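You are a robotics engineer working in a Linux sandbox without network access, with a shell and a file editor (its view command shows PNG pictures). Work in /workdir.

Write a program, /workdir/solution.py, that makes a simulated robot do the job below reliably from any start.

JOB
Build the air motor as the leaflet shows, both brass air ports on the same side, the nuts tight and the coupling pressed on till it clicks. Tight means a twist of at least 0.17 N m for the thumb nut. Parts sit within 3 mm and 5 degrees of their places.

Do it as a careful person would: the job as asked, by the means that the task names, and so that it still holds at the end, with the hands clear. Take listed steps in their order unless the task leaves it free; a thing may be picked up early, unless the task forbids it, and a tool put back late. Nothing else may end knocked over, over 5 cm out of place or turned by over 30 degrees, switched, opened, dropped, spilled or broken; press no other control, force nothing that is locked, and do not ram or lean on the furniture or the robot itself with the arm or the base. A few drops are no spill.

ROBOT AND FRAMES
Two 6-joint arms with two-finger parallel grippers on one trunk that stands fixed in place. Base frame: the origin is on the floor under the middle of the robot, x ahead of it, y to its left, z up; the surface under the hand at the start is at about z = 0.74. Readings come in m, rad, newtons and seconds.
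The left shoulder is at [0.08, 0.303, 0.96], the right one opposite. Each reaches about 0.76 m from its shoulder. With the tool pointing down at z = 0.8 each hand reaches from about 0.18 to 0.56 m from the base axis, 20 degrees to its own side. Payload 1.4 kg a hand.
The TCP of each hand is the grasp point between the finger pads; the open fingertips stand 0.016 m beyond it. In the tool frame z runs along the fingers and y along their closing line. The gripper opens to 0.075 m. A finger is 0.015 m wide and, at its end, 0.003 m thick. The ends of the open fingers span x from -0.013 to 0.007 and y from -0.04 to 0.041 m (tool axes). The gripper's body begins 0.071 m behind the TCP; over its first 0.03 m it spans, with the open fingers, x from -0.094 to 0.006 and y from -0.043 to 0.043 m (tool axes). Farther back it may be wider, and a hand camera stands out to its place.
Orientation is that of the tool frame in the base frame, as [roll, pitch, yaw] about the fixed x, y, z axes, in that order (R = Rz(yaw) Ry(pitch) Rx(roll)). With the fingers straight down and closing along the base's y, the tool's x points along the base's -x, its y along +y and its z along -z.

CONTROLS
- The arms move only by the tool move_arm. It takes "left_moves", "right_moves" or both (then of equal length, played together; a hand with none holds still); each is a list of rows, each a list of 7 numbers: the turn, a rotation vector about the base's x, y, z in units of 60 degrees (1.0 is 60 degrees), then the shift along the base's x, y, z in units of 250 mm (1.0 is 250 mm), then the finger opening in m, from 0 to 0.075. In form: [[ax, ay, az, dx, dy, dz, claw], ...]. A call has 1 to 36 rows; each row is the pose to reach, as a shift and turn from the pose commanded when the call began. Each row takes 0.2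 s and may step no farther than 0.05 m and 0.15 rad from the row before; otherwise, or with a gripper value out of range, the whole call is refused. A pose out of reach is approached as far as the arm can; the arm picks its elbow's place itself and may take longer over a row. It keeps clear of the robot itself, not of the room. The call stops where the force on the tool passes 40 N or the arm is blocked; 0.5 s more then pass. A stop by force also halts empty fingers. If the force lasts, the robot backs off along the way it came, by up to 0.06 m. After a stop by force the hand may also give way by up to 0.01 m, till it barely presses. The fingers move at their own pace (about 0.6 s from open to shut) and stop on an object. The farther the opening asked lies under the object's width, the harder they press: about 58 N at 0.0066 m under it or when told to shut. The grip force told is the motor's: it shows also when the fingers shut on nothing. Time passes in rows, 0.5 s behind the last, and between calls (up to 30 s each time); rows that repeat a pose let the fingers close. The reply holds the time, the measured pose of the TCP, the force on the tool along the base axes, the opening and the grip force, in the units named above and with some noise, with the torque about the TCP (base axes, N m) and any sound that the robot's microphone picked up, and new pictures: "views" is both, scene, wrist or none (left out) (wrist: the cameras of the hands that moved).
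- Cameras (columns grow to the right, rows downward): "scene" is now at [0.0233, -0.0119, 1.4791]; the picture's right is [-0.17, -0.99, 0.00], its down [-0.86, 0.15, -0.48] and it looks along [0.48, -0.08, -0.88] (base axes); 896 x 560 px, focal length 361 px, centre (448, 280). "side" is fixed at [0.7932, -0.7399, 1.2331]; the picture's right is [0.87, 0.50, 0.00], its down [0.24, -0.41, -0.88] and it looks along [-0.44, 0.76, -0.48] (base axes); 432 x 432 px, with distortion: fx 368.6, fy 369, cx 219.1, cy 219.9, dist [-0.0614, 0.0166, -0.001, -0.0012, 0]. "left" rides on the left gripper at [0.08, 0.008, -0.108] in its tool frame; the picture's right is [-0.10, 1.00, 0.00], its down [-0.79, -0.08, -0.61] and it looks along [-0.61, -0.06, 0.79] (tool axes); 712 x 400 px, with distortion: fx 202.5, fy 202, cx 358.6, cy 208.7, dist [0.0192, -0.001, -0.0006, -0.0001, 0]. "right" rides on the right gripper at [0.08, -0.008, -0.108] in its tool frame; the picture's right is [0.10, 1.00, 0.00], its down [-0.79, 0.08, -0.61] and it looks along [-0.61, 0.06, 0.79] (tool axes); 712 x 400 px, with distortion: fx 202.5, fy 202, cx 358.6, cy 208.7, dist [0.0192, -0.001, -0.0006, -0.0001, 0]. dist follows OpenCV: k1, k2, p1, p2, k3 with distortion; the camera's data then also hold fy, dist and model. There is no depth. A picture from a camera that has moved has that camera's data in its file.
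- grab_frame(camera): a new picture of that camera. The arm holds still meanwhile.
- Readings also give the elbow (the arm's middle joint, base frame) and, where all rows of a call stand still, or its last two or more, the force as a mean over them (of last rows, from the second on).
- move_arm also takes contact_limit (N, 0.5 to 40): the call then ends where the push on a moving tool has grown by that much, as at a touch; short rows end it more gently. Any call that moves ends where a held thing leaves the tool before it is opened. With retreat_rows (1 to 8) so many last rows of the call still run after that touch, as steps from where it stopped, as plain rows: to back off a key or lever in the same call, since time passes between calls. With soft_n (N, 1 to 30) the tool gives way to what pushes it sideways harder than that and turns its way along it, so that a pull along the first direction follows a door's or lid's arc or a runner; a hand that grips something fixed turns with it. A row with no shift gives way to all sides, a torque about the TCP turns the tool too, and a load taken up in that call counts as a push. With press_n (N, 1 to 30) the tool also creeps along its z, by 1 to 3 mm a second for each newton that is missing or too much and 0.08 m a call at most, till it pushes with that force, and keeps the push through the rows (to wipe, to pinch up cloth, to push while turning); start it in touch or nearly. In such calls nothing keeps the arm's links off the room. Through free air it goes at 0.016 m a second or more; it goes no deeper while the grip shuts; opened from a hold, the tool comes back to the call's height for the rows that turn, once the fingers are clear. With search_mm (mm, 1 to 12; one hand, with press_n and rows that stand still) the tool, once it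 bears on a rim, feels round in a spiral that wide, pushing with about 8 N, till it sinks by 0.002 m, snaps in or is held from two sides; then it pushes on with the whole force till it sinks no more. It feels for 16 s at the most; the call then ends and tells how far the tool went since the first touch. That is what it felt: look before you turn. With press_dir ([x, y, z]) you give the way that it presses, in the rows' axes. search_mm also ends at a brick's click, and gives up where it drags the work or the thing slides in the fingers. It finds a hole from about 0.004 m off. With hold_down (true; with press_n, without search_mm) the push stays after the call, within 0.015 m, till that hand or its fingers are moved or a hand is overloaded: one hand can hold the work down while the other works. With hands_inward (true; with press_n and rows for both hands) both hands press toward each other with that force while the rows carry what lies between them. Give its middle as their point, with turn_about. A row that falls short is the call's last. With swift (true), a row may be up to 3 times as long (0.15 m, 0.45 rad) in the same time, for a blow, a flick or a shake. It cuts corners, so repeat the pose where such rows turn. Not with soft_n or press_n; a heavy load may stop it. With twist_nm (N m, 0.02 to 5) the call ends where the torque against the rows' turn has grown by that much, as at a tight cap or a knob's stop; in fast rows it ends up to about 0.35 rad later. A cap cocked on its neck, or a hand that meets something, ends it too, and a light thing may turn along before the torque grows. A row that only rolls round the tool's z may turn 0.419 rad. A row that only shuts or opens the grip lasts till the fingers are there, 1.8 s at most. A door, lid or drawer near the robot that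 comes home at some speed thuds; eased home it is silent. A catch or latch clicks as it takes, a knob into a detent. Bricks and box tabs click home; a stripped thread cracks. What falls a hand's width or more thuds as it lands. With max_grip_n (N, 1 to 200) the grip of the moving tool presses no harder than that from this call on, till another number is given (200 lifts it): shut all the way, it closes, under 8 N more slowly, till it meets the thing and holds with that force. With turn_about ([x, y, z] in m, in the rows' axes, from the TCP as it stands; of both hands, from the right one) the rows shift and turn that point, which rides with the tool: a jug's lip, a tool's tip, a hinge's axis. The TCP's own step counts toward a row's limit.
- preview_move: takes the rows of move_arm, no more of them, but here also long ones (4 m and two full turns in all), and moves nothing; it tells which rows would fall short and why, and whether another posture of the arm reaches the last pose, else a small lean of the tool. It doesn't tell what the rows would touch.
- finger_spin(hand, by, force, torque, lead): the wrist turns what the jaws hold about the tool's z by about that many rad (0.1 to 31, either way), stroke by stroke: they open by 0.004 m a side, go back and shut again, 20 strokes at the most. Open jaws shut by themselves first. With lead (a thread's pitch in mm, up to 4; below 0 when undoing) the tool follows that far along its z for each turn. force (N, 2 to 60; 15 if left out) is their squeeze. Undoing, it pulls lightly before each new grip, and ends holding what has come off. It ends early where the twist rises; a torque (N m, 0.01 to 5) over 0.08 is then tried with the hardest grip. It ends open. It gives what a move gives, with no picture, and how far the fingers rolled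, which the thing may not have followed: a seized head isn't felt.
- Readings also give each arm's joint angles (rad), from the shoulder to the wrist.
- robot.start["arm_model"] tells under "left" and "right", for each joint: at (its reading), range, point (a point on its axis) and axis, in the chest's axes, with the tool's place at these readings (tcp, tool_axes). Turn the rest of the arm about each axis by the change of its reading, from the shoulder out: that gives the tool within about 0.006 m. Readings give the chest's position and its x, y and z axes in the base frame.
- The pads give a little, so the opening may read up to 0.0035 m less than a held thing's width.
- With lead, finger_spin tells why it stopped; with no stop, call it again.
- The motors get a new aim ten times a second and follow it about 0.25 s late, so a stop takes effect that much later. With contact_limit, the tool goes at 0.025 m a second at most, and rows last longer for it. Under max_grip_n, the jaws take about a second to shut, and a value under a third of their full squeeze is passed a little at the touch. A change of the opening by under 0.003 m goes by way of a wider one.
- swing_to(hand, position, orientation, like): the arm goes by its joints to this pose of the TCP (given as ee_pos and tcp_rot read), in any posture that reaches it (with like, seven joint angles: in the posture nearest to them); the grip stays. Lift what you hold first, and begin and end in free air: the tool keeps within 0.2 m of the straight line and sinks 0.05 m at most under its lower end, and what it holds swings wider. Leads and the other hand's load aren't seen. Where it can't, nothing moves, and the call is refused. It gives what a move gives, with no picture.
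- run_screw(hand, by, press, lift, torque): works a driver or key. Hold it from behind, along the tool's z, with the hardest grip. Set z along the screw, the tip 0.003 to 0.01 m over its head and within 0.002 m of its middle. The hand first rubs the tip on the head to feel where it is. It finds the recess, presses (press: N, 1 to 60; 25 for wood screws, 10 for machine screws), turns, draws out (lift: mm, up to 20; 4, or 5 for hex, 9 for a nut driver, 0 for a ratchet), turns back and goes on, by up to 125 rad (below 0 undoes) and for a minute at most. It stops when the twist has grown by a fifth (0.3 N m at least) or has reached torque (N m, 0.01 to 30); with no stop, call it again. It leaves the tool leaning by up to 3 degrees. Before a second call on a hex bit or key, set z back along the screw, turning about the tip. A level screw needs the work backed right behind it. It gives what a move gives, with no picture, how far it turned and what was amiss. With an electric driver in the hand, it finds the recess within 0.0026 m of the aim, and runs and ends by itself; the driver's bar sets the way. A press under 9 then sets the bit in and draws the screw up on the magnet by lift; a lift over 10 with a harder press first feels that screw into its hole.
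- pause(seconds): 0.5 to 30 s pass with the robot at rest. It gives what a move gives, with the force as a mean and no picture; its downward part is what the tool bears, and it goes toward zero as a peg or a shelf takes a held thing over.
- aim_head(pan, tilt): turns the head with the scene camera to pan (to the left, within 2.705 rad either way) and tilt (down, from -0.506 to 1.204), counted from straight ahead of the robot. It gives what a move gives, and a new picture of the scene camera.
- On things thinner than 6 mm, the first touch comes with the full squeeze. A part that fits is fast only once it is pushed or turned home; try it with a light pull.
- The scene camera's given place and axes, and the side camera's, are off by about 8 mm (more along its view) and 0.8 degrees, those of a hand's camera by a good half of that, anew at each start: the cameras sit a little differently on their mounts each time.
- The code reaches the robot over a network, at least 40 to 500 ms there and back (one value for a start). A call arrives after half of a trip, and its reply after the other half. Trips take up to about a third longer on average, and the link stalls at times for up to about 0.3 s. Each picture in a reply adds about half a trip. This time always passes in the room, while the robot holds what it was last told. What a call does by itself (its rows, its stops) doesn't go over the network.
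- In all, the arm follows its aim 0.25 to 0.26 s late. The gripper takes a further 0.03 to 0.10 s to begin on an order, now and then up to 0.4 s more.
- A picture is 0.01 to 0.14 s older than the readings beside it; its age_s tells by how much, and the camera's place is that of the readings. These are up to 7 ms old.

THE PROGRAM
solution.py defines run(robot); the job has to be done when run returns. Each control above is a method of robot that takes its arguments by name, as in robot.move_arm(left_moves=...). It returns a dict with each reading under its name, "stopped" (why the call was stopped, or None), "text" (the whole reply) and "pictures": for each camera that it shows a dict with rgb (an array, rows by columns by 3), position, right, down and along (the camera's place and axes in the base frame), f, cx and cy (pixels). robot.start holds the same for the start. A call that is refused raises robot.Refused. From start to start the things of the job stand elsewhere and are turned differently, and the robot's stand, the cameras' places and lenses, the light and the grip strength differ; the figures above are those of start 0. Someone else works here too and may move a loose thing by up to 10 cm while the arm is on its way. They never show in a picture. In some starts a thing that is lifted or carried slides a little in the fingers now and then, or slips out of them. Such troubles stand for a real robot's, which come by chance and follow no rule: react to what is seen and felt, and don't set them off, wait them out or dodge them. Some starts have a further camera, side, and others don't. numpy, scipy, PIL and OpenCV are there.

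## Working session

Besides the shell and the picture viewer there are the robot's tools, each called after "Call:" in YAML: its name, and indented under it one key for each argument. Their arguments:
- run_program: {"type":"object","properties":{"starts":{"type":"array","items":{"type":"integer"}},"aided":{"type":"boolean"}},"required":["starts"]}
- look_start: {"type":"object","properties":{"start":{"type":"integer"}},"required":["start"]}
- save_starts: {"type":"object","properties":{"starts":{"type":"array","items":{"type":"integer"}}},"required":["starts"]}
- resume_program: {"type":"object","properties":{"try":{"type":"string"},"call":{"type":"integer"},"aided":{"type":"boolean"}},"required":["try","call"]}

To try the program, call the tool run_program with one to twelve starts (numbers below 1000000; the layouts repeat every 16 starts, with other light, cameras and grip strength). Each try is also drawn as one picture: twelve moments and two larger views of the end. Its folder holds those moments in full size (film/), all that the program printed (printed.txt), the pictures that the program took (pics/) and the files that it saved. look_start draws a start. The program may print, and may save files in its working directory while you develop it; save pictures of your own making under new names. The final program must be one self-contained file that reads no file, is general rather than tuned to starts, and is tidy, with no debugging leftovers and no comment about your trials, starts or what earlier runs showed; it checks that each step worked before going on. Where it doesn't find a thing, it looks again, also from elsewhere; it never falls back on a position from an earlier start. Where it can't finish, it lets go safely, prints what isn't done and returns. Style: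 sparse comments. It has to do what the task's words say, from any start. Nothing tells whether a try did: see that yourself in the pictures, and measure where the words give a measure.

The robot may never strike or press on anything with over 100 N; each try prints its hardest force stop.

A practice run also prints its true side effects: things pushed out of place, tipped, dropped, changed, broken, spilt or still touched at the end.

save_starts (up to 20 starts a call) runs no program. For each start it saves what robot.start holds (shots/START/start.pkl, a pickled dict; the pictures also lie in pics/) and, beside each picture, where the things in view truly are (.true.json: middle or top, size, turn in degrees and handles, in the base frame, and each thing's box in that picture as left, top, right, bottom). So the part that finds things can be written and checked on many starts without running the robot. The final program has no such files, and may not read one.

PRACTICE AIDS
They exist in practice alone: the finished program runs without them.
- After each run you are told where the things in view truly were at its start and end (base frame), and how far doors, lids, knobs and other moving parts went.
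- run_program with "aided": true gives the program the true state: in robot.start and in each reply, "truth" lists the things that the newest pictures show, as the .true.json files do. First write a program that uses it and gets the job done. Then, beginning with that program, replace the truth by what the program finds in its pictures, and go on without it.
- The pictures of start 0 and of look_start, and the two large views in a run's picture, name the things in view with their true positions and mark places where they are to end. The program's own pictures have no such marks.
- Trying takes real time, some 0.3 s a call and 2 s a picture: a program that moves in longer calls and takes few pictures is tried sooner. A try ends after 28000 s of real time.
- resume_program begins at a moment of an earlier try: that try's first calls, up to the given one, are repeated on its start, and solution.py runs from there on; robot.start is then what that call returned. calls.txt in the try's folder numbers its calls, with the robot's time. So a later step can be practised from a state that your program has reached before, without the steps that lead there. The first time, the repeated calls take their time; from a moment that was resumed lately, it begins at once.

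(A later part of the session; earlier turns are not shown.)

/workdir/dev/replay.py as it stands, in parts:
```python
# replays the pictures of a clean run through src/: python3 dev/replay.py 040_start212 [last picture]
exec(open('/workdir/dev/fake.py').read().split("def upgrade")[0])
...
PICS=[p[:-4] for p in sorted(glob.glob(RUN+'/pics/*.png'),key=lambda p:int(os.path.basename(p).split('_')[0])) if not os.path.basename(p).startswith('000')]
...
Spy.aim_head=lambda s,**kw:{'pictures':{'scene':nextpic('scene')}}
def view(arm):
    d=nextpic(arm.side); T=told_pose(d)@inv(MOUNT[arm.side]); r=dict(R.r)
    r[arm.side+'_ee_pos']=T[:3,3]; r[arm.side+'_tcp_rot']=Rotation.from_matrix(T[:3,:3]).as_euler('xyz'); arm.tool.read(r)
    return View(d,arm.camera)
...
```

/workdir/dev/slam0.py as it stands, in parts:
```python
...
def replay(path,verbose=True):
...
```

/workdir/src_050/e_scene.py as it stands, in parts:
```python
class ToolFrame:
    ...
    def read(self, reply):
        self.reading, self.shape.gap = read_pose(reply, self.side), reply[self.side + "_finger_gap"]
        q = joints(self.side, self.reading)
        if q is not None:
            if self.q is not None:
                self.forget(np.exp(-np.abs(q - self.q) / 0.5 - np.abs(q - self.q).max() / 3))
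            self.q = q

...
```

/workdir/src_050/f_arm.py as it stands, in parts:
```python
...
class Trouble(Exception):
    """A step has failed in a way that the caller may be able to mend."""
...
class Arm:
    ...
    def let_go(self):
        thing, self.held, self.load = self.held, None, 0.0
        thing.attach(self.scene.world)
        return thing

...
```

```bash
cd /workdir; cat src/e_scene.py; sed -n 1,200p src/e_sweep.py
```

```text
class ToolFrame:
    """Where a hand truly is: its reading, plus errors of the joints (fixed, sagging, wandering) and of the mounts."""
    FIXED, SAG, WANDER, SHOULDER, FLANGE = slice(0, 6), slice(6, 10), slice(10, 16), slice(16, 22), slice(22, 28)
    DRIFT = 0.15 * DEG

    def __init__(self, filt, side, reply):
        self.filter, self.side, self.shape, self.name = filt, side, Gripper(), side
        sd = np.r_[np.array([0.8, 1, 1, 3.5, 3, 3.5, 0.3, 0.3, 0.3, 0.4]) * DEG, [self.DRIFT] * 6,
                   spread(4, 0.6), spread(0.6, 0.5)]
        self.i, self.errors, self.q, self.key = filt.add(self, sd), np.zeros(len(sd)), None, None
        self.errors[self.SAG] = np.array([0.3, 0.25, 0.45, 1.2]) * DEG
        # The arm is set up so that the joint errors shift the tool little in the middle of its range.
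        q = joints(side, pose(DOWN, SHOULDER[side] * [0, 0.7, 0] + [0.38, 0, 0.85]))
        mix = np.eye(len(sd))
        mix[16:19, self.FIXED] = -DOWN @ jacobian(side, q)[:3]
        filt.P[self.i, self.i] = mix @ filt.P[self.i, self.i] @ mix.T
        self.read(reply)

    def read(self, reply):
        self.reading, self.shape.gap = read_pose(reply, self.side), reply[self.side + "_finger_gap"]
        q = joints(self.side, self.reading)
        if q is not None:
            if self.q is not None:
                self.forget(np.exp(-np.abs(q - self.q) / 0.5 - np.abs(q - self.q).max() / 3))
            self.q = q

    def forget(self, stay):
        i, P, stay = np.arange(28)[self.WANDER] + self.i.start, self.filter.P, np.broadcast_to(stay, 6)
        self.errors[self.WANDER] *= stay
        P[i] *= stay[:, None]
        P[:, i] *= stay
        P[i, i] += (1 - stay ** 2) * self.DRIFT ** 2

    def design(self, q):
        T, points, axes = chain(self.side, q)
        hand = apply(T, [-0.04, 0, -0.11])
        levers = [(0.3 * points[2] + 0.4 * points[3] + 0.3 * hand - points[1]) / 0.3,
                  (0.5 * points[3] + 0.4 * hand - 0.9 * points[2]) / 0.25,
                  (hand - points[3]) / 0.1, (hand - points[4]) / 0.1]
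        sag = np.zeros((6, 4))
        sag[1:5] = np.diag([r[0] * a[1] - r[1] * a[0] for r, a in zip(levers, axes[1:])])
        return np.hstack([np.eye(6), sag, np.eye(6)])

    def mounts(self, e):
        shoulder = pose(None, SHOULDER[self.side])
        return nudge(shoulder, e[self.SHOULDER]) @ inv(shoulder), nudge(np.eye(4), e[self.FLANGE])

    def true_pose(self, q):
        e = self.errors + self.filter.x[self.i]
        stand, flange = self.mounts(e)
        return stand @ forward(self.side, q + self.design(q) @ e[:16]) @ flange

    def joints_for(self, T):
        """The joint readings at which the hand is truly at T, and the room left to the joints' ends."""
        stand, flange = self.mounts(self.errors)
        true = joints(self.side, inv(stand) @ T @ inv(flange))
        if slack(true) < -0.2:
            return None, -1.0
        q = true - self.design(true - self.errors[self.FIXED]) @ self.errors[:16]
        return q, min(slack(q), slack(true) + 0.02, 6 * trunk_room(self.side, forward(self.side, q)))

    def pose(self):
        key = self.q.tobytes() + (self.errors + self.filter.x[self.i]).tobytes()
        if key != self.key:
            self.key, self.cached = key, self.true_pose(self.q)
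        return self.cached

    def jacobian(self):
        J = np.zeros((6, len(self.filter.x)))
        J[:, self.i] = np.hstack([jacobian(self.side, self.q) @ self.design(self.q),
                                  adjoint(inv(self.pose()) @ pose(None, SHOULDER[self.side])), np.eye(6)])
        return J

    def commit(self):
        self.errors += self.filter.x[self.i]


def term(filt, outline, rel, sigma):
    """What one outline, fitted at rel, says about the filter's unknowns."""
    now, A = filt.between(outline.view.camera, outline.body)
    H, b, _ = outline.measure(rel, sigma)
    soft = np.linalg.inv(np.eye(6) + H @ np.diag(spread(0.06, 0.1) ** 2))
    return A, soft @ H, soft @ (b + H @ (twist(now, rel) + A @ filt.x))


class Match:
    def __init__(self, outline, rel, prior):
        self.outline = outline
        self.rel, self.share = outline.settle(rel, prior, (2, 1.6, 1.3, 1))
        d = twist(outline.rel, self.rel)
        self.tint, self.surprise = outline.tint(self.rel)[0, 0], d @ prior @ d
        self.merit = self.share + 0.5 * self.tint
        self.score = self.merit - 0.008 * self.surprise
        self.place = outline.view.camera.pose() @ self.rel


def locate(view, body, others, cov, places=(None,)):
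    """The best match of a body near its expected pose, or near one of several; None if it is out of sight."""
    cov = cov + np.diag(spread(0.15, 0.15) ** 2)
    found = []
    for place in places:
        outline = Outline(view, body, others, place)
        if outline.size > 8:
            found += [(score, outline, rel) for score, rel in outline.search(cov, 3 if len(places) == 1 else 1)]
    found.sort(key=lambda f: -f[0])
    return max((Match(outline, rel, np.linalg.inv(cov)) for _, outline, rel in found[:4]),
               key=lambda m: m.score, default=None)


class Scene:
    """All that is known about the bench."""

    def __init__(self):
        self.filter = Filter()
        self.world = Frame(self.filter, None, np.eye(4), np.zeros(6))
        self.things, self.tools, self.walls = [], [], np.zeros((0, 3))

    def add(self, kind):
        thing = Frame(self.filter, None, np.eye(4), np.zeros(6), SHAPES[kind], kind)
        thing.port = thing.nearest = 0.0
        self.things.append(thing)
        return thing

    def all(self, kind):
        return [t for t in self.things if t.name == kind]

    def cloud(self, near, reach=0.3, without=None):
        clouds = [self.walls]
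        for thing in self.things:
            T = thing.pose()
            if not thing.rides_on(without) and norm(T[:3, 3] - near) < reach + thing.shape.span:
                clouds.append(apply(T, thing.shape.skin))
        P = np.vstack(clouds)
        return P[norm(P - near) < reach]

    def doubt(self, camera, body, P=None):
        A = self.filter.between(camera, body)[1]
        return A @ (self.filter.P if P is None else P) @ A.T

    def has_moved(self, view, thing, freedom):
        """Tries whether a thing is seen better with that much more variance, and if so grants it."""
        others = self.things + self.tools
        part = max((t for t in self.things if t.rides_on(thing) and (t is thing or t.name in ("cylinder", "plate"))),
                   key=lambda t: Outline(view, t, others).size * DISTINCT.get(t.shape.colour, 1))
        cov, A = self.doubt(view.camera, part), adjoint(inv(part.pose()) @ thing.pose())
        near = locate(view, part, others, cov)
        if near is None or near.share > 0.85 and near.surprise < 8:
            return False
        wide = locate(view, part, others, cov + A @ freedom @ A.T) or near
        d = twist(wide.outline.rel, wide.rel)
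        odd = d @ np.linalg.solve(cov + np.diag(spread(0.3, 1) ** 2), d) > 12
        if odd and wide.share > 0.55 and wide.merit > max(0.68, near.merit + 0.05 - 0.004 * near.surprise):
            note("  MOVED", thing.name, part.name, f6(d), "%.2f > %.2f" % (wide.merit, near.merit))
            self.filter.P[thing.i, thing.i] += freedom
            return True
        return False

    def lost(self, camera, thing, P=None):
        return ramp(np.sqrt(np.trace(self.doubt(camera, thing, P)[:3, :3])), 0.004, 0.015)

    def gather(self, view, order, wanted):
        """Matches things one after another, each narrowing the search for the next. Returns matches and terms."""
        found, terms, P = {}, [], self.filter.solve([])
        for thing in order + [t for t in order[:3] if t in wanted]:
            lost = self.lost(view.camera, thing, P)
            if thing in found or thing.name == "vane" and lost > 0.6 and thing not in wanted:
                continue
            match = locate(view, thing, self.things + self.tools, self.doubt(view.camera, thing, P) * (1 + lost ** 2))
            share, score = (0.42, 0.52) if thing in wanted else (0.56, 0.65)
            if match and match.share > share and match.score > score + 0.2 * lost:
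                found[thing] = match
                terms.append(term(self.filter, match.outline, match.rel, 1))
                P = self.filter.solve(terms)
        return found, terms

    def fit(self, view, wanted=(), extra=3):
        """Corrects the filter by one view, from the wanted things and a few landmarks. Returns the matches."""
        filt, others, camera = self.filter, self.things + self.tools, view.camera
        ranked = []
        for thing in self.things:
            if thing in wanted or not (isinstance(thing.parent, ToolFrame) or thing.name == "bearing"):
                C = apply(inv(camera.pose()) @ thing.pose(), thing.shape.middle)
                if C[2] > 0.02 and view.within(view.pixels(C), -40):
                    outline = Outline(view, thing, others)
                    if outline.seen > (0.08 if thing in wanted else 0.4):
                        ranked.append((outline.size * outline.seen * DISTINCT.get(thing.shape.colour, 1), thing))
        ranked = [thing for _, thing in sorted(ranked, key=lambda r: -r[0])]
        marks = [thing for thing in ranked if thing not in wanted][:extra]
        order, tries = [thing for thing in ranked if thing in wanted or thing in marks], []
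        # A camera that is far out may begin with a false match, so other beginnings are tried as well.
        for first in order[:3] if marks and self.lost(camera, marks[0]) > 0.2 else order[:1]:
            tries.append(self.gather(view, sorted(order, key=lambda t: t is not first), wanted))
            if sum(m.share > 0.65 and m.surprise < 9 for m in tries[-1][0].values()) == len(order):
                break
        found, terms = max(tries, key=lambda t: sum(m.score - 0.6 for m in t[0].values()), default=({}, []))
        filt.solve(terms)
        outlines = [Outline(view, thing, others) for thing in found]
        for sigma in (1.3, 1, 1):
            terms = [term(filt, o, filt.between(camera, o.body)[0], sigma) for o in outlines if o.size > 4]
            filt.solve(terms)
        filt.commit(terms)
        for thing in found:
            if thing.name in SIDED:
                sign = self.port_sign if thing.name in PORTS else self.hole_sign
                thing.port += sign(view, thing, 1) - sign(view, thing, -1)
        return found

    def hole_sign(self, view, rack, side):
        """How much of the rim of a hole is seen at one end of the bearing rack, less a share of what might be."""
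        outline = Outline(view, rack, self.tools, rack.pose() @ pose(np.diag([side, side, 1])))
        outline.weight = outline.weight * (norm(outline.P - [0, 0.055, 0.016]) < 0.007)
        size, share = outline.linear(outline.rel)[3].sum(), outline.measure(outline.rel, 1)[2]
        return 8 * size * (share - 0.5)

    def port_sign(self, view, thing, side):
        """Brass seen on one flank of a part, less a share of what a port there would show, in square mm."""
        T, eye = thing.pose() @ pose(np.diag([side, side, 1])), view.camera.pose()[:3, 3]
        half, level = PORTS[thing.name]
        across = np.linspace(-half, half, 5)
        P = apply(T, np.array(block(across, [-30.2], level + across) + block(across, [-29], [level + half + 1.2])) * MM)
        facing = unit(eye - P) @ T[:3, :3]
        area = np.r_[-facing[:25, 1] * 0.16 * half ** 2, facing[25:, 2] * half] * view.within(view.project(P))
        for other in self.things + self.tools:
            U = inv(T if other is thing else other.pose())
            area *= ~other.shape.blocks(apply(U, P), apply(U, eye))
        rim = view.project(apply(T, np.array(block((-8, 8), (-32, -25), (level - 8, level + 8))) * MM))
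        mask = np.zeros(view.size[::-1], np.uint8)
        cv2.fillConvexPoly(mask, cv2.convexHull(np.round(rim).astype(np.int32)), 1)
        for other in self.all("nut") + self.all("vane"):
            rim = np.clip(view.project(apply(other.pose(), other.shape.corners)), -2000, 2000).round().astype(np.int32)
            cv2.polylines(cv2.fillConvexPoly(mask, cv2.convexHull(rim), 0), [cv2.convexHull(rim)], True, 0, 5)
        expected, pixel = np.maximum(area, 0).sum(), apply(inv(view.camera.pose()), P[12])[2] / view.f[0] / MM
        brass = (view.colour("brass") * mask).sum() * pixel ** 2
        return (min(brass, 0.7 * expected + 5) - 0.2 * expected) / max(pixel, 1)


DISTINCT = {"metal": 0.4, "orange": 0.5, "white": 0.15}
PORTS = {"base": (4, 8), "cylinder": (5, 20)}
SIDED = (*PORTS, "bearing rack")
# ---------------------------------------------------------------- finding things anywhere on the bench

CELL = 0.004
GRID = np.stack(np.meshgrid(np.arange(0.1, 0.95, CELL), np.arange(-0.72, 0.72, CELL), indexing="ij"), -1)
COUNTS = {"cylinder": 1, "plate": 1, "nut": 2, "coupling": 1, "bearing": 2, "bearing rack": 1, "vane rack": 1,
          "base": 1, "rotor": 1}
# The ways in which parts may lie after a fall: which way is then down, in their own axes.
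FALLS = {"nut": [(1, 0, 0), (0.939, 0, -0.344), (0, 0, 1)], "coupling": [(1, 0, 0)], "rotor": [(1, 0, 0)],
         "cylinder": block((0.594, -0.594), (0.805, -0.805), [0])}
LEAN = 27 * DEG


def from_above(view, image, height=0.0):
    """A picture laid out over the grid of the bench."""
    C = apply(inv(view.camera.pose()), np.dstack([GRID, np.full(GRID.shape[:2], TABLE + height)]))
    uv = view.pixels(C)
    return view.sample(image, uv) * (view.within(uv) & (C[..., 2] > 0.03))


def largest(mask):
    count, labels, stats, _ = cv2.connectedComponentsWithStats(mask.astype(np.uint8), connectivity=4)
    return (labels == 1 + stats[1:, 4].argmax() if count > 1 else labels > 0).astype(np.uint8)


def round_kernel(size):
    return cv2.getStructuringElement(cv2.MORPH_ELLIPSE, (int(size / CELL) | 1,) * 2)


def leaning_box(rim):
    """Points on a box that leans back from the front edge of an outline and is no wider than that edge."""
    if not len(rim):
        return np.zeros((0, 3))
    turns = [rz(np.arctan2(*rim.sum(0)[::-1]) + a) for a in np.linspace(-0.6, 0.6, 61)]
    R = max(turns, key=lambda R: np.sum(rim @ R[:2, 0] < (rim @ R[:2, 0]).min() + 0.008))
    depth, side = (rim @ R[:2, :2]).T
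    front = side[depth < depth.min() + 0.025]
    foot = np.c_[depth, np.clip(side, front.min(), front.max()), np.full(len(rim), TABLE)]
    return np.vstack([foot + [0.4 * h, 0, h] for h in np.arange(0, 0.29, 0.02)]) @ R.T


def free_bench(view):
    """The part of the grid that is bench top, and points on the leaflet that stands on it."""
    bench = (from_above(view, view.colour("bench")) > 0.5).astype(np.uint8)
    bench = largest(cv2.morphologyEx(bench, cv2.MORPH_OPEN, round_kernel(0.012)))
    rim = max(cv2.findContours(bench, cv2.RETR_EXTERNAL, cv2.CHAIN_APPROX_SIMPLE)[0], key=len)
    bench = cv2.fillPoly(bench, [rim], 1)
    whole = cv2.fillPoly(0 * bench, [cv2.convexHull(rim)], 1)
    notch = (whole > bench) & (GRID[..., 0] > 0.4)
    notch = cv2.morphologyEx(notch.astype(np.uint8), cv2.MORPH_OPEN, round_kernel(0.06))
    white = (from_above(view, view.colour("white")) > 0.5).astype(np.uint8)
    leaflet = largest(notch * cv2.dilate(white, round_kernel(0.1)))
    bench = whole * cv2.morphologyEx(bench, cv2.MORPH_CLOSE, round_kernel(0.1), borderValue=0) > leaflet
    hidden = GRID[leaflet > cv2.erode(leaflet, round_kernel(0.012), borderValue=1)][::3]
    return cv2.erode(bench.astype(np.uint8), round_kernel(0.02)), leaning_box(hidden)


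def in_picture(view, region):
    """The pixels that show a region of the grid."""
    uv = np.stack(np.meshgrid(*(np.arange(1.5, n, 4) for n in view.size)), -1)
    cell = ((view.on_plane(uv, TABLE)[..., :2] - GRID[0, 0]) / CELL).astype(np.float32)
    return cv2.resize(cv2.remap(region.astype(np.float32), cell[..., 1], cell[..., 0], cv2.INTER_LINEAR), view.size)


def peaks(view, shape, others, allowed, count, level):
    """Places on the bench where the picture has a blob of the shape's colour and size."""
    plain = shape.colour in ("metal", "white")
    image = view.colour("grey" if plain else shape.colour) * in_picture(view, allowed)
    for other in others:
        if isinstance(other.shape, Shape) and (plain or other.shape.colour == shape.colour):
            for blob in other.shape.blobs:
                rim = cv2.convexHull(np.round(view.project(apply(other.pose(), blob))).astype(np.int32))
                cv2.polylines(cv2.fillConvexPoly(image, rim, 0), [rim], True, 0, 3)
    level += 0.022 if shape.colour == "red" else min(shape.middle[2], 0.03)
    image = from_above(view, image, level)
    width = min(shape.radius, 0.06) / CELL / 1.6
    score = (cv2.GaussianBlur(image, (0, 0), width) - 0.7 * cv2.GaussianBlur(image, (0, 0), 3 * width)) * allowed
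    score *= score >= cv2.dilate(score, round_kernel(shape.radius + 0.01))
    found, least = [], max(0.04, 0.2 * score.max())
    while len(found) < count and score.max() > least:
        found.append(np.r_[GRID[np.unravel_index(score.argmax(), score.shape)], TABLE + level])
        score[norm(GRID - found[-1][:2]) < max(0.02, 1.2 * shape.radius)] = 0
    return found


def resting(kind, down, turn=0.0):
    """The pose of a part that rests on the level zero, with its middle over the origin."""
    shape = SHAPES[kind]
    R = rz(turn) @ ry(np.arccos(-down[2])) @ rz(-np.arctan2(down[1], down[0]))
    return pose(R, [*-(R @ shape.middle)[:2], -(np.vstack(shape.blobs) @ R[2]).min()])


def way_down(thing):
    """Of the ways in which a thing can rest, the one that it is nearest to."""
    return min(np.array([-UP, *FALLS.get(thing.name, ())]), key=lambda down: thing.pose()[2, :3] @ down)


def lying(T):
    return lean(T) > 50 * DEG


def shape_at(kind, T):
    """A rotor that lies may have rolled, so its slots are left out."""
    return SHAPES["lying rotor" if kind == "rotor" and lying(T) else kind]


def rests(kind, fallen):
    """The ways a thing may rest over the origin, as groups of poses with their covariance."""
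    shape = SHAPES[kind]
    step, side = (15 if shape.radius > 0.03 else 30) * DEG, max(4, shape.radius / MM / 8)
    poses = [pose(rz(a)) for a in np.arange(0, shape.period or step, step)]
    if kind == "bearing":
        axes = [0 * UP, *(rz(a)[0] for a in np.arange(6) * np.pi / 3)]
        poses = poses * fallen + [pose(rot(LEAN * axis), UP * 0.02) for axis in axes]
    yield poses, np.diag(spread([side, side, 0.5], [0.5, 0.5, 0.3 * step / DEG]) ** 2)
    for down in (d for d in FALLS.get(kind, ()) if fallen and d[0] >= 0):
        poses = [resting(kind, down, a) for a in np.arange(12 if down[0] else 1) * np.pi / 6]
        A = adjoint(inv(poses[0]))
        yield poses, A @ np.diag(spread([8, 8, 0.5], [0.5, 0.5, 9]) ** 2) @ A.T


def detect(view, kind, others, allowed, count=4, fallen=False, level=0.0):
    """Matches of a kind of thing within a region, the best first."""
    shape, matches, found = SHAPES[kind], [], []
    for point in peaks(view, shape, others, allowed, count, level):
        for poses, cov in rests(kind, fallen):
            body = Frame(Filter(), None, np.eye(4), np.zeros(6), shape_at(kind, poses[0]), kind)
            height = TABLE + apply(poses[0], shape.middle)[2]
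            x, y, _ = view.on_plane(view.project(point), height) if lying(poses[0]) else point
            match = locate(view, body, others, cov, [shifted(T, [x, y, TABLE + level]) for T in poses])
            if match and match.share > 0.5 and match.score > 0.75:
                matches.append(match)
    for match in sorted(matches, key=lambda m: 0.03 * lying(m.place) - m.score):
        if all(norm(apply(match.place, shape.middle) - apply(m.place, shape.middle)) > 0.012 for m in found):
            found.append(match)
    return found
```

```bash
cd /workdir; python3 - <<'E'
s=open('dev/replay.py').read()
s=s.replace("def view(arm):\n","def view(arm):\n    if arm.held and PICS and PICS[0].endswith('scene'): arm.adrift=True; raise Trouble('(replay) the %s slipped'%arm.let_go().name)\n")
open('dev/replay.py','w').write(s)
E
python3 dev/replay.py 050_start223 2>&1 | sed -n '/^  78/,$p' | cut -c1-260
```

```text
  78   look l nut 0.92/0.88/1 base* 0.81/0.39/1 plat 0.92/0.94/0 vane 0.69/0.10/0  | dbas [0.4, -0.4, 0.2, -0.6, -0.1, 0.1] at [499.5, 44.9, 764.1]
  78 TROUBLE Trouble('(replay) the base slipped') 
  88   look h cyli* 0.90/0.68/0 plat* 0.82/0.86/0 bear* 0.75/0.49/0 base* 0.63/0.66/5 bear* 0.77/0.36/0 nut* 0.76/0.69/0 coup* 0.88/0.40/0 roto* 0.78/0.43/0 nut* 0.80/0.59/0 vane 0.81/0.45/0 bear 0.88/0.63/0 vane* 0.87/0.26/0 vane* 0.86/0.06/0 vane* 0.89/0.05/
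  88 STEP the lower bearing
  88 PICK bearing left 1.57 [523.9, 240.0, 787.3] yaw -165.0 lean 180.0 [338.2, -1.8, 797.6] yaw 89.8 lean 179.8
  90   look l nut 0.87/0.77/0 MISS bearing | dbea [0.6, 0.0, 0.3, -0.1, -0.1, 0.1] at [524.0, 240.0, 766.0]
  93   look l nut 0.88/0.76/0 MISS bearing | dbea [0.3, 0.1, 0.1, -0.0, -0.0, 0.0] at [524.0, 240.0, 766.0]
  93 TROUBLE Trouble('the bearing is not where it was') 
  95   look h cyli* 0.89/0.68/0 plat* 0.82/0.86/0 bear* 0.75/0.49/0 base* 0.63/0.66/0 bear* 0.78/0.36/0 nut* 0.75/0.69/0 coup* 0.88/0.39/0 roto* 0.78/0.43/0 nut* 0.81/0.59/0 vane 0.80/0.45/0 bear 0.88/0.63/0 vane* 0.87/0.25/0 vane* 0.86/0.05/0 vane* 0.89/0.03/
  97   look l nut 0.90/0.76/0 vane 0.78/0.13/1 
  97   rests [524.0, 240.1, 766.0] yaw 0.0 lean 0.0 0.00/0.00
  99   look l nut 0.90/0.77/0 vane 0.77/0.13/1 
  99   rests [524.0, 240.0, 766.0] yaw 0.0 lean 0.0 0.00/0.00
 102 DIVERGED: skipped 102_scene wanted left
 104   look l nut 0.90/0.77/0 vane 0.76/0.13/0 
 104   rests [524.0, 240.0, 766.0] yaw 0.0 lean 0.0 0.00/0.00
 106   look l nut 0.90/0.77/0 vane 0.75/0.13/0 
 106   rests [523.9, 240.0, 766.0] yaw 0.0 lean 0.0 0.00/0.00
 109 DIVERGED: skipped 109_scene wanted left
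 111   look l nut 0.89/0.78/0 vane 0.77/0.12/0 
 111   rests [523.9, 240.0, 766.0] yaw 0.0 lean 0.0 0.00/0.00
 111 PICK bearing left 1.57 [523.9, 240.1, 787.3] yaw -165.0 lean 180.0 [338.1, -1.8, 797.8] yaw 89.8 lean 179.7
 113   look l nut 0.90/0.79/0 MISS bearing | dbea [-0.0, 0.3, -0.0, 0.0, 0.0, 0.0] at [523.9, 240.1, 766.0]
 116 DIVERGED: skipped 116_scene wanted left
 118   look l nut 0.89/0.80/0 MISS bearing | dbea [0.1, -0.1, 0.1, -0.0, -0.0, 0.0] at [523.9, 240.1, 766.0]
 118 TROUBLE Trouble('the bearing is not where it was') 
 120 DIVERGED: skipped 120_left wanted scene
END no more pictures
```

Call:
save_starts:
  starts: [220,221,222,224,225,226,227,228,229,230,231]

```text
shots/220: start.pkl, pics/000_scene.true.json, pics/000_right.true.json, pics/000_left.true.json, pics/000_side.true.json
shots/221: start.pkl, pics/000_scene.true.json, pics/000_right.true.json, pics/000_left.true.json, pics/000_side.true.json
shots/222: start.pkl, pics/000_scene.true.json, pics/000_right.true.json, pics/000_left.true.json, pics/000_side.true.json
shots/224: start.pkl, pics/000_scene.true.json, pics/000_right.true.json, pics/000_left.true.json, pics/000_side.true.json
shots/225: start.pkl, pics/000_scene.true.json, pics/000_right.true.json, pics/000_left.true.json, pics/000_side.true.json
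shots/226: start.pkl, pics/000_scene.true.json, pics/000_right.true.json, pics/000_left.true.json, pics/000_side.true.json
shots/227: start.pkl, pics/000_scene.true.json, pics/000_right.true.json, pics/000_left.true.json, pics/000_side.true.json
shots/228: start.pkl, pics/000_scene.true.json, pics/000_right.true.json, pics/000_left.true.json, pics/000_side.true.json
shots/229: start.pkl, pics/000_scene.true.json, pics/000_right.true.json, pics/000_left.true.json, pics/000_side.true.json
shots/230: start.pkl, pics/000_scene.true.json, pics/000_right.true.json, pics/000_left.true.json, pics/000_side.true.json
shots/231: start.pkl, pics/000_scene.true.json, pics/000_right.true.json, pics/000_left.true.json, pics/000_side.true.json
```

```bash
cd /workdir; for p in "220 30 64" "224 92 109" "226 388 405" "228 108 125"; do set -- $p; echo "== $1"; sed -n "$2,$3p" runs/050_start$1/calls.txt | awk '{printf "%s:%s(%.1f) ",$1,substr($4,1,5),$2-l; l=$2} END {print ""}'; ls runs/050_start$1/pics | grep scene.png | tr '\n' ' '; echo; done; cat dev/full.py; cat dev/mk.sh; ls dev; nproc; df -h /workdir | tail -1
```

```text
== 220
30:move_(73.1) 31:move_(1.1) 32:grab_(0.1) 33:move_(1.9) 34:move_(2.1) 35:move_(1.1) 36:move_(1.0) 37:move_(1.6) 38:move_(2.2) 39:move_(4.1) 40:aim_h(1.2) 41:move_(6.5) 42:move_(1.7) 43:grab_(0.1) 44:move_(3.5) 45:grab_(0.2) 46:move_(2.4) 47:move_(1.2) 48:grab_(0.1) 49:move_(1.8) 50:move_(1.2) 51:move_(1.1) 52:grab_(0.1) 53:move_(2.0) 54:move_(1.7) 55:grab_(0.1) 56:move_(7.5) 57:move_(1.0) 58:move_(1.1) 59:move_(1.0) 60:move_(1.9) 61:move_(5.8) 62:swing(0.9) 63:aim_h(1.1) 64:move_(6.0) 
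000_scene.png 003_scene.png 030_scene.png 051_scene.png 080_scene.png 
== 224
92:grab_(188.0) 93:move_(2.2) 94:move_(1.4) 95:grab_(0.4) 96:move_(2.0) 97:move_(1.4) 98:move_(1.3) 99:grab_(0.3) 100:move_(2.2) 101:move_(2.5) 102:move_(1.3) 103:move_(1.2) 104:move_(1.2) 105:move_(2.5) 106:move_(4.5) 107:swing(1.0) 108:aim_h(1.3) 109:move_(6.9) 
000_scene.png 003_scene.png 031_scene.png 133_scene.png 
== 226
388:grab_(617.3) 389:move_(2.1) 390:move_(1.2) 391:grab_(0.1) 392:move_(1.7) 393:move_(1.2) 394:move_(1.0) 395:grab_(0.1) 396:move_(2.0) 397:move_(2.0) 398:move_(1.1) 399:move_(1.0) 400:move_(1.0) 401:move_(2.3) 402:move_(3.0) 403:swing(0.9) 404:aim_h(1.1) 405:move_(4.7) 
000_scene.png 004_scene.png 030_scene.png 449_scene.png 
== 228
108:move_(188.1) 109:grab_(0.2) 110:move_(1.9) 111:move_(1.3) 112:grab_(0.1) 113:move_(1.7) 114:move_(1.3) 115:move_(1.1) 116:grab_(0.2) 117:move_(2.0) 118:move_(1.5) 119:grab_(0.2) 120:move_(2.7) 121:move_(1.1) 122:move_(5.0) 123:swing(0.9) 124:aim_h(1.2) 125:move_(5.6) 
000_scene.png 004_scene.png 033_scene.png 148_scene.png 
import traceback
def run(robot):
    start=int(os.getcwd().split('start')[-1]) if 'start' in os.getcwd() else -1
    job=begin(robot,RESUME)
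    try:
        if not RESUME:
            job.done=0; job.prepare(); job.todo=list(job.steps()); checkpoint(job,'survey')
            for t in job.scene.things: note('   ',t.name,show(t.pose()),'port %.0f'%t.port,err(t))
        for name,*step in job.todo[job.done:UPTO]:
            note('STEP',name)
            job.attempt(*step); job.done+=1; checkpoint(job,'after '+name)
        job.clear_hands(); note('DONE'); print('DONE')
    except Exception as e:
        note('FAILED',traceback.format_exc()); print('FAILED at',job.done,repr(e))
#!/bin/bash
# usage: mk.sh experiment.py [resume] [upto] [tries]
cd /workdir; for f in src/[a-j]*.py dev/util.py dev/hook.py "$1"; do cat $f; echo; echo; done > solution.py
echo "RESUME='${2}' or None; UPTO=${3:-None}; TRIES=${4:-3}" >> solution.py
python3 -m py_compile solution.py && echo built
ba0.py
ba1.py
bl0.py
chaos.py
cks.txt
clean.py
col0.py
common.py
crops.py
drop.py
ed.py
ends.py
err1.py
err2.py
err3.py
ex1.py
ex2.py
ex3.py
exlib.py
fake.py
fing0.py
fing1.py
fr0.py
fr1.py
fr2.py
full.py
hook.py
kin0.py
lg.sh
mk.sh
models0.py
mont.py
mv.py
over.py
over2.py
par.sh
parts_dim.py
pl0.py
q1.py
q2.py
q3.py
q4.py
q5.py
q6.py
rect.py
replay.py
s_bear.py
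sd0.py
sd1.py
sd2.py
slam0.py
t1.py
t10.py
t11.py
t12.py
t13.py
t14.py
t15.py
t16.py
t17.py
t18.py
t2.py
t20.py
t21.py
t3.py
t30.py
t36.py
t4.py
t5.py
t6.py
t7.py
t8.py
t9.py
t_fall.py
t_lie.py
t_pl.py
t_rand.py
t_slide.py
t_survey.py
t_why.py
tlib.py
tr.py
util.py
vis0.py
2
/dev/vda        252G   14G   68G  18% /
```

```bash
cd /workdir; python3 - <<'E'
import cv2,numpy as np,glob,os
rows=[]
for s in (220,224,226,228):
    P=sorted(glob.glob('runs/050_start%d/pics/*.png'%s),key=lambda p:int(os.path.basename(p).split('_')[0]))
    sc=[i for i,p in enumerate(P) if p.endswith('scene.png')]
    for k,i in enumerate(sc):
        if k<3: continue
        def crop(p):
            im=cv2.imread(p)
            im=cv2.resize(im[170:420,226:671],(534,300),interpolation=cv2.INTER_CUBIC) if 'scene' in p else cv2.resize(im,(534,300))
            return cv2.putText(im,'%d %s'%(s,os.path.basename(p)),(5,18),0,0.6,(0,0,255),2)
        rows.append(np.hstack([crop(P[sc[k-1]]),crop(P[i-1]),crop(P[i])]))
cv2.imwrite('/tmp/a.png',np.vstack(rows))
E
```

```text
(no output)
```

View /tmp/a.png

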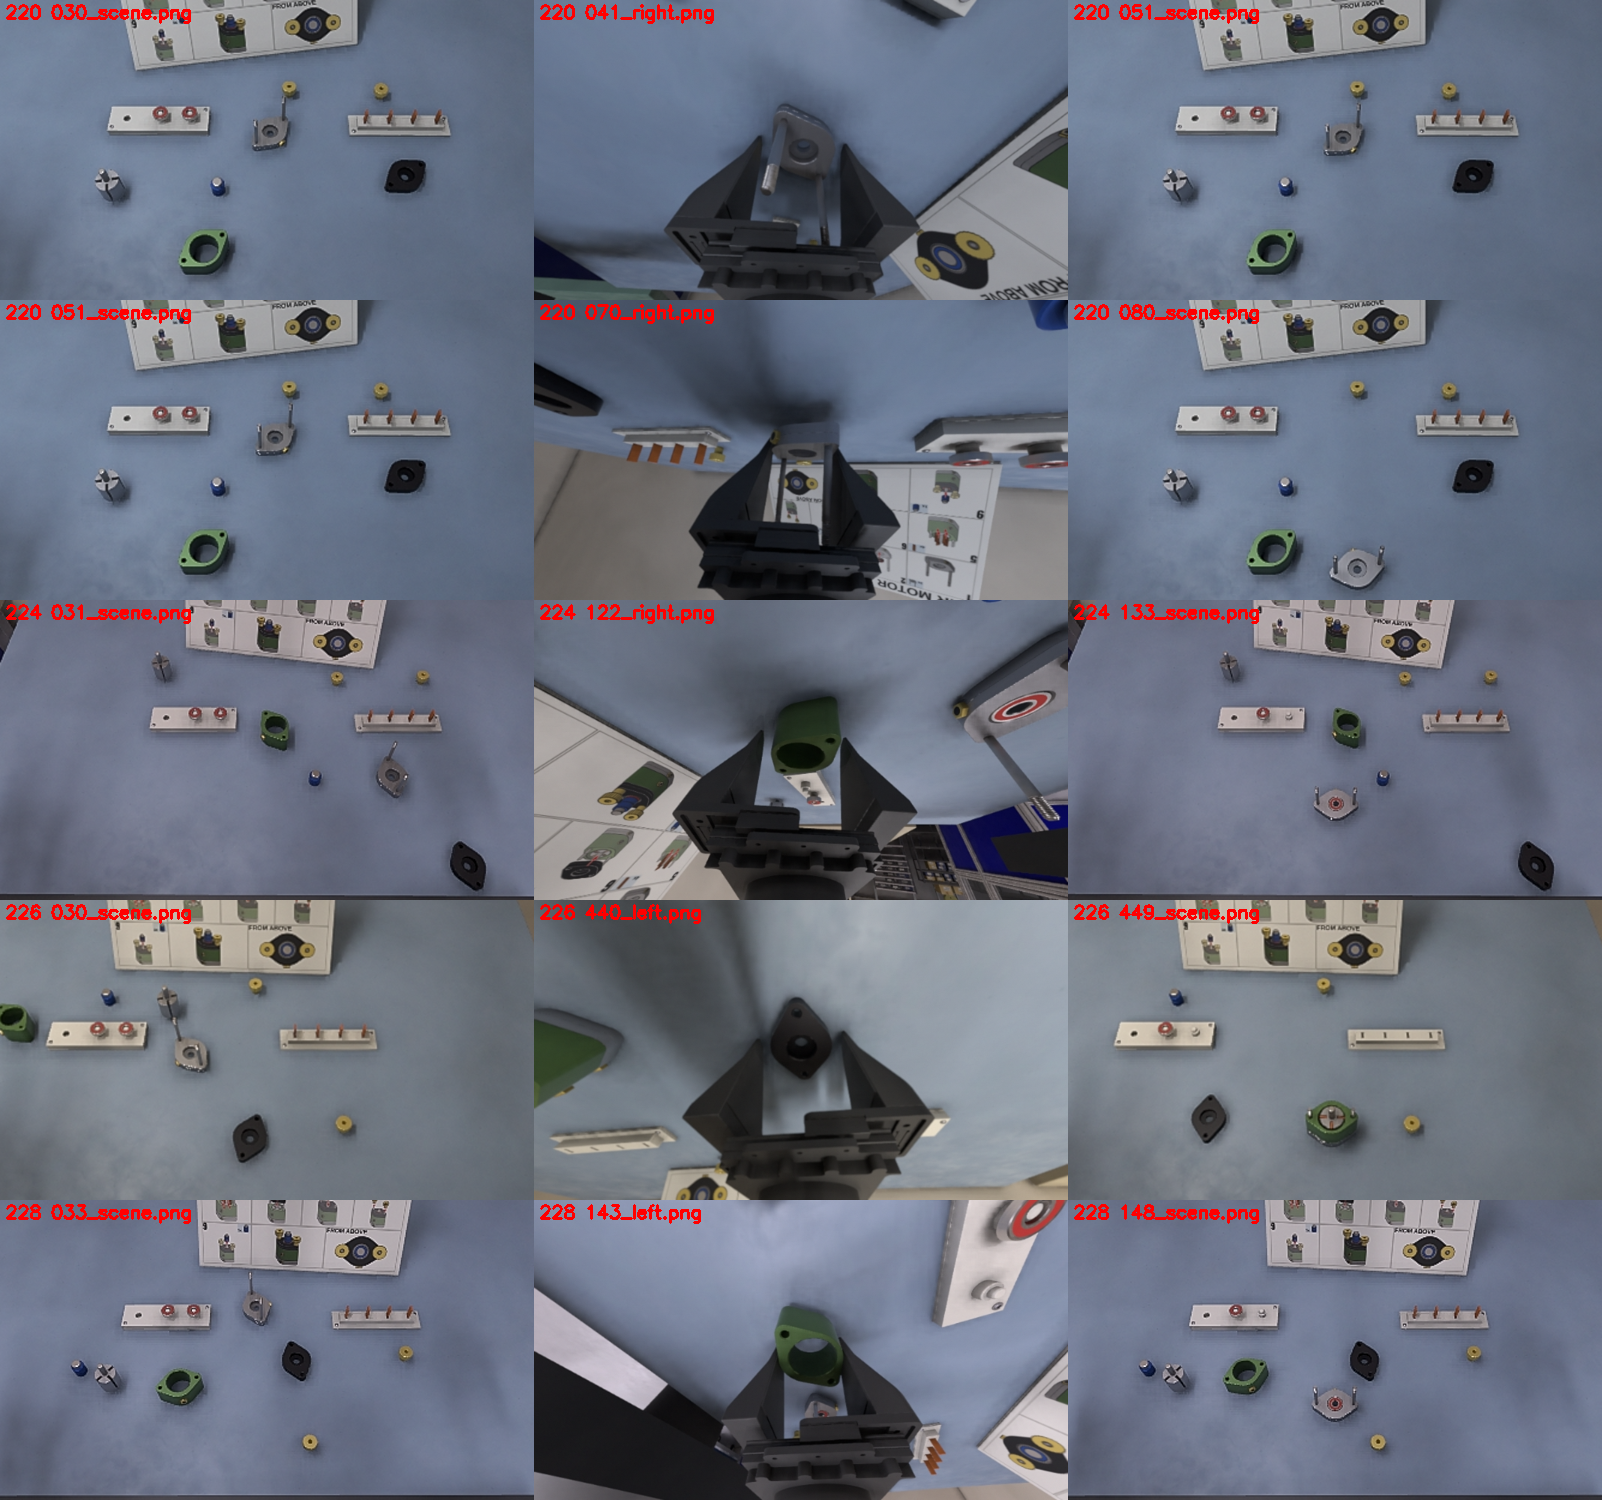

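```bash
cd /workdir; cat dev/chaos.py; echo ------; cat dev/drop.py; echo ------; cat dev/hook.py; echo -----; cat dev/util.py; echo ----; cat dev/ed.py; cat dev/clean.py; cat dev/lg.sh
```

```text
src=open('/workdir/dev/fake.py').read().split("if __name__")[0]; exec(src)
TRIES=8
rng=np.random.default_rng(int(sys.argv[2])); _pl=Arm.play
def pl(s,*a,**k):
    r=_pl(s,*a,**k)
    if rng.random()<1/45: raise Trouble('chaos in '+' < '.join(f.name for f in traceback.extract_stack()[-2:-9:-1]))
    return r
Arm.play=pl
def stock(s):
    for a in s.arms: a.park()
Bench.take_stock=stock
Bench.examine=lambda s,t:None
play(load(sys.argv[1],Spy()),'chaos')
print('\n'.join(l[:1500 if 'Traceback' in l else 150] for l in LOG if l.startswith(('STEP','TROUBLE'))))
------
import traceback
DROPPED={'base','bearing','vane'}
_fetch=Hands.fetch
def _dropfetch(job,thing,*a,**k):
    plan=_fetch(job,thing,*a,**k)
    if thing.name not in DROPPED:
        DROPPED.add(thing.name); arm=plan.arm; rng=np.random.default_rng(START*7+len(DROPPED))
        arm.follow(arm.raised(arm.pose(),rng.uniform(0.82,0.87)))
        here=arm.pose(); way=(job.site[:3,3]-here[:3,3])*[1,1,0]; d=unit(way)
        T=shifted(here,d*max(0,norm(way)-0.12)*rng.uniform(0.3,1))
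        if arm.reach(T)>0.02 and arm.reach(shifted(T,0.03*d))>0.02: arm.follow([T])
        note('DROP',thing.name,show(thing.pose()))
        arm.let_go(); job.sought=thing
        try: arm.follow([shifted(arm.pose(),0.03*d)],arm.grip.wide,step=0.008)
        except Trouble: pass
        raise Trouble('dropped')
    return plan
Hands.fetch=_dropfetch
def run(robot):
    global START
    START=int(abs(robot.start['left_ee_pos'][0])*1e5)
    job=begin(robot,RESUME)
    def loose(kind):
        th=job.loose(kind); plan=job.fetch(th,lambda:spun([shifted(job.site,[0,0,0.08])],[0]),0.02,(-15,45)); job.put_away(plan.arm)
    def slide():
        site=job.site; job.site=shifted(site,[0.01,0.015,0])@pose(rz(25*DEG)); job.slide_motor(); job.site=site; note('SLID',show(job.base.pose()),err(job.base)); job.slide_motor(); note('SLID',show(job.base.pose()),err(job.base))
    try:
        job.done=0; job.prepare(); job.todo=list(job.steps()); checkpoint(job,'survey')
        todo=job.todo[:3]+[('slide',slide)]+job.todo[3:4]+[(k,loose,k) for k in ('nut','coupling','plate')]
    except Exception as e:
        note('FAILED',traceback.format_exc()); print('FAILED survey',repr(e)); return
    for name,*step in todo:
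        try:
            note('STEP',name); job.attempt(*step); job.done+=1; checkpoint(job,'after '+name); print('ok',name)
        except Exception as e:
            note('FAILED',traceback.format_exc()); print('FAILED',name,repr(e))
            if 'cyl' in name: todo[3:5]=[('none',lambda:0),('rotor',loose,'rotor')]
    try: job.clear_hands()
    except Trouble: pass
------
# ---- dev hook
np.set_printoptions(precision=3,suppress=True,linewidth=170)
_log=open('dev.log','a',buffering=1)
_tl=open('truth.jsonl','a',buffering=1); RING=[]
class Spy:
    def __init__(s,robot,n=0): s.r=robot; s.n=n; s.start=robot.start; s.Refused=robot.Refused; s.clock=0; s.truth=None; s.all={}
    def __getattr__(s,k):
        f=getattr(s.r,k)
        def g(**kw):
            r=f(**kw); s.n+=1; s.clock=r.get('clock',s.clock); s.truth=r.get('truth',s.truth); s.all.update({(t['name'],*np.round(t['centre'][:2],2)):t for t in r.get('truth',[])})
            if r.get('truth'): print(json.dumps([s.n,s.clock,[[t['name'].split()[-1],t['centre'],t.get('yaw'),t.get('tilt'),t['foot_top_z']] for t in r['truth']]]),file=_tl)
            extra=[l for l in r['text'].split('\n') if not l.startswith(('left_','right_','clock','chest','head','left joints','right joints','truth'))]
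            if k!='grab_frame' and (extra or r['stopped']): note('  <%s>'%k,extra)
            return r
        return g
SPY=None
def note(*w):
    print('%4d %6.1f'%(SPY.n,SPY.clock),*w,file=_log)
    if w[0] in ('TROUBLE','FAILED'):
        for n,b in RING: open('v%04d.pkl'%n,'wb').write(b)
        RING.clear(); checkpoint(SPY.job,'trouble')
_fit=Scene.fit
def err(t):
    if not SPY.truth or "rack" in t.name: return ''
    c=apply(t.pose(),[0,-0.0015*(t.name in('base','cylinder')),t.shape.height/2]); L=[x for x in SPY.truth if x['name'].split()[-1]==t.name]
    if not L: return '?'
    x=min(L,key=lambda x:norm(c-x['centre'])); return 'E%s%s z%.0f-%.0f'%(t.name[:2],mm(c-x['centre']),*(np.array(x['foot_top_z'])*1e3-740))+(' t%s'%x['tilt'] if x['tilt'] else '')+(' y%.0f'%(wrap(heading(t.pose())-x['yaw']*DEG,t.shape.period)/DEG) if t.shape.period else '')
def _spyfit(s,view,wanted=(),extra=3):
    kw=dict(extra=extra)
    snap=io.BytesIO(); _P(snap).dump((s,view,wanted,kw)); open('v%04d.pkl'%SPY.n,'wb').write(snap.getvalue()) if SNAP else 0
    RING.append((SPY.n,snap.getvalue())); del RING[:-5]
    t0=time.time(); before=view.camera.pose(); rel={t:inv(before)@t.pose() for t in wanted}; found=_fit(s,view,wanted,**kw); after=view.camera.pose()
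    outs=[Outline(view,t,s.things+s.tools) for t in dict.fromkeys([*found,*wanted])]
    note('  look',getattr(view.camera.parent,'side','head')[0],'%.1fs'%(time.time()-t0),' '.join('%s%s %.2f/%.2f/%.0f'%(t.name[:4],'*'*(t in wanted),m.share,m.tint,m.surprise) for t,m in found.items()),'MISS' if set(wanted)-set(found) else '',*[t.name for t in wanted if t not in found],
         *['| d%s %s'%(t.name[:3],f6(twist(rel[t],inv(after)@t.pose()))) for t in wanted[:1]],*[err(t) for t in wanted[:2]])
    cv2.imwrite('raw%04d.png'%SPY.n,view.rgb[...,::-1]) if SNAP else 0; cv2.imwrite('o%04d.jpg'%SPY.n,draw(view,[(o,o.rel) for o in outs if len(o.P)]),[1,90])
    return found
Scene.fit=_spyfit
SNAP=False
_play=Arm.play
def _spyplay(s,commands,opening=None,**kw):
    r=_play(s,commands,opening,**kw)
    with open('moves.pkl','ab') as f: pickle.dump(dict(n=SPY.n,side=s.side,cmd=s.command,read=s.tool.reading,F=r[s.side+'_wrist_force'],Tq=r[s.side+'_torque'],held=s.held and s.held.name,kw=kw,true=s.pose()),f)
    return r
Arm.play=_spyplay
def checkpoint(job,name=''):
    save(job,'ck%d.pkl'%SPY.n); note('CHECKPOINT',SPY.n,name)
def from_truth(job,T):
    sc=job.scene
    for n in 'base cylinder plate rotor nut coupling bearing vane'.split():
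        for t in T.get(n,[]):
            Tt=pose(rz(t['yaw']*DEG),[*t['centre'][:2],t['foot_top_z'][0]])
            if n in('base','cylinder'): Tt=Tt@pose(None,[0,0.0015,0])
            sc.add(n,Tt,spread([0.6,0.6,0.05 if n not in('bearing','vane') else 0.3],[0.05,0.05,0.5 if SHAPES[n].period else 0.01] if n!='vane' else [1.5,1,1]))
    v=np.mean([t['centre'] for t in T['vane']],0); a=rz(T['vane'][0]['yaw']*DEG)
    sc.add('vane rack',pose(a,[*v[:2],0.74]),spread([1,1,0.05],[0.05,0.05,0.5]))
    b=np.mean([t['centre'] for t in T['bearing']],0)
    sc.add('bearing rack',pose(a,np.r_[b[:2],0.74]+a@[0,0.03,0]),spread([1,1,0.05],[0.05,0.05,0.5]))
    sc.walls=np.array([[0.71+0.6*z,y,0.74+z] for z in np.arange(0,0.27,0.02) for y in np.arange(-0.2,0.2,0.02)])
def state(arm): 
    r=arm.reply; s=arm.side
    return 'read-cmd %s F %s Tq %s gap %.4f'%(mm(arm.tool.reading[:3,3]-arm.command[:3,3]),r[s+'_wrist_force'],r[s+'_torque'],r[s+'_finger_gap'])
def begin(robot,resume=None):
    global SPY
    SPY=Spy(robot,int(resume.split('ck')[-1][:-4]) if resume else 0)
    SPY.job=load('/workdir/runs/'+resume,SPY) if resume else Job(SPY)
    return SPY.job
-----
def draw(v,outs,s=2,box=None):
    im=cv2.resize(v.rgb[...,::-1],None,fx=s,fy=s,interpolation=cv2.INTER_CUBIC)
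    for o,rel in outs:
        for p,w in zip(v.pixels(apply(rel,o.P)),o.weight): cv2.circle(im,tuple(np.round(((p+0.5)*s-0.5)*16).astype(int).tolist()),8*(s>3)+4,(0,0,255) if w>=1 else (0,255,255),-1,cv2.LINE_AA,4)
    return im if box is None else im[box[1]*s:box[3]*s,box[0]*s:box[2]*s]
def truth(r):
    T={}
    for t in r['truth']: T.setdefault(t['name'].split()[-1],[]).append(t)
    return T
def f6(d): return np.round(np.asarray(d)*[1e3,1e3,1e3,57.3,57.3,57.3],1).tolist()
def mm(p): return np.round(np.asarray(p)*1e3,1).tolist()
def show(T): return '%s yaw %.1f lean %.1f'%(mm(T[:3,3]),heading(T)/DEG,lean(T)/DEG)
class Fx:
    def __init__(s,T,shape=None,name=''): s.T=T; s.shape=shape; s.name=name
    def pose(s): return s.T
import pickle,io,time,json,os
class _P(pickle.Pickler):
    def persistent_id(s,o):
        if isinstance(o,Shape): return 'shape:'+[k for k,v in SHAPES.items() if v is o][0]
        if type(o).__name__=='Spy': return 'robot:'
        if isinstance(o,type) and globals().get(o.__name__) is o and o.__module__==Scene.__module__: return 'class:'+o.__name__
        if isinstance(o,View): o.maps={}; o.__dict__.pop('oriented',None); o.__dict__.pop('tone',None)
class _U(pickle.Unpickler):
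    robot=None
    def persistent_load(s,p):
        k,n=p.split(':'); return SHAPES[n] if k=='shape' else globals()[n] if k=='class' else s.robot
def save(o,path):
    with open(path,'wb') as f: _P(f).dump(o)
def load(path,robot=None):
    with open(path,'rb') as f:
        u=_U(f); u.robot=robot; return u.load()
----
def _p(f): return '/workdir/'+(f if '.' in f else 'src/'+f+'.py')
def sub(f,a,b,n=1):
    f=_p(f); s=open(f).read(); assert s.count(a)>=1,(f,a); assert n==0 or s.count(a)==n,(f,a,s.count(a)); open(f,'w').write(s.replace(a,b))
def cut(f,a,b,new):
    f=_p(f); s=open(f).read(); i=s.index(a); j=s.index(b,i) if b else len(s); open(f,'w').write(s[:i]+new+s[j:])
"""Builds the final solution.py from src/: drops the note lines."""
import glob,re,ast,sys
parts=[]
for f in sorted(glob.glob('/workdir/src/[a-k]*.py')):
    s=open(f).read()
    s=s.replace('def note(*words):\n    pass\n\n\n','')
    s=''.join(l for l in s.splitlines(True) if not re.match(r'\s*note\(',l))
    parts.append(s.strip('\n')+'\n')
s='\n\n'.join(parts)
ast.parse(s)
assert 'note(' not in s
open(sys.argv[1] if len(sys.argv)>1 else '/workdir/solution.py','w').write(s)
print('clean',len(s.splitlines()),'lines')
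#!/bin/bash
# lg.sh run from-pattern : log with looks cut down
f=$(ls -d /workdir/runs/$1* | head -1)/dev.log
sed -n "/${2:-.}/,\$p" $f | sed -E 's/ [a-z]{3,4} [0-9.-]+\/[0-9.-]+\/[0-9]+//g; s/ Tq \[[^]]*\]//; s/, /,/g; s/ [0-9.]+s / /' | cut -c1-${3:-210}
```

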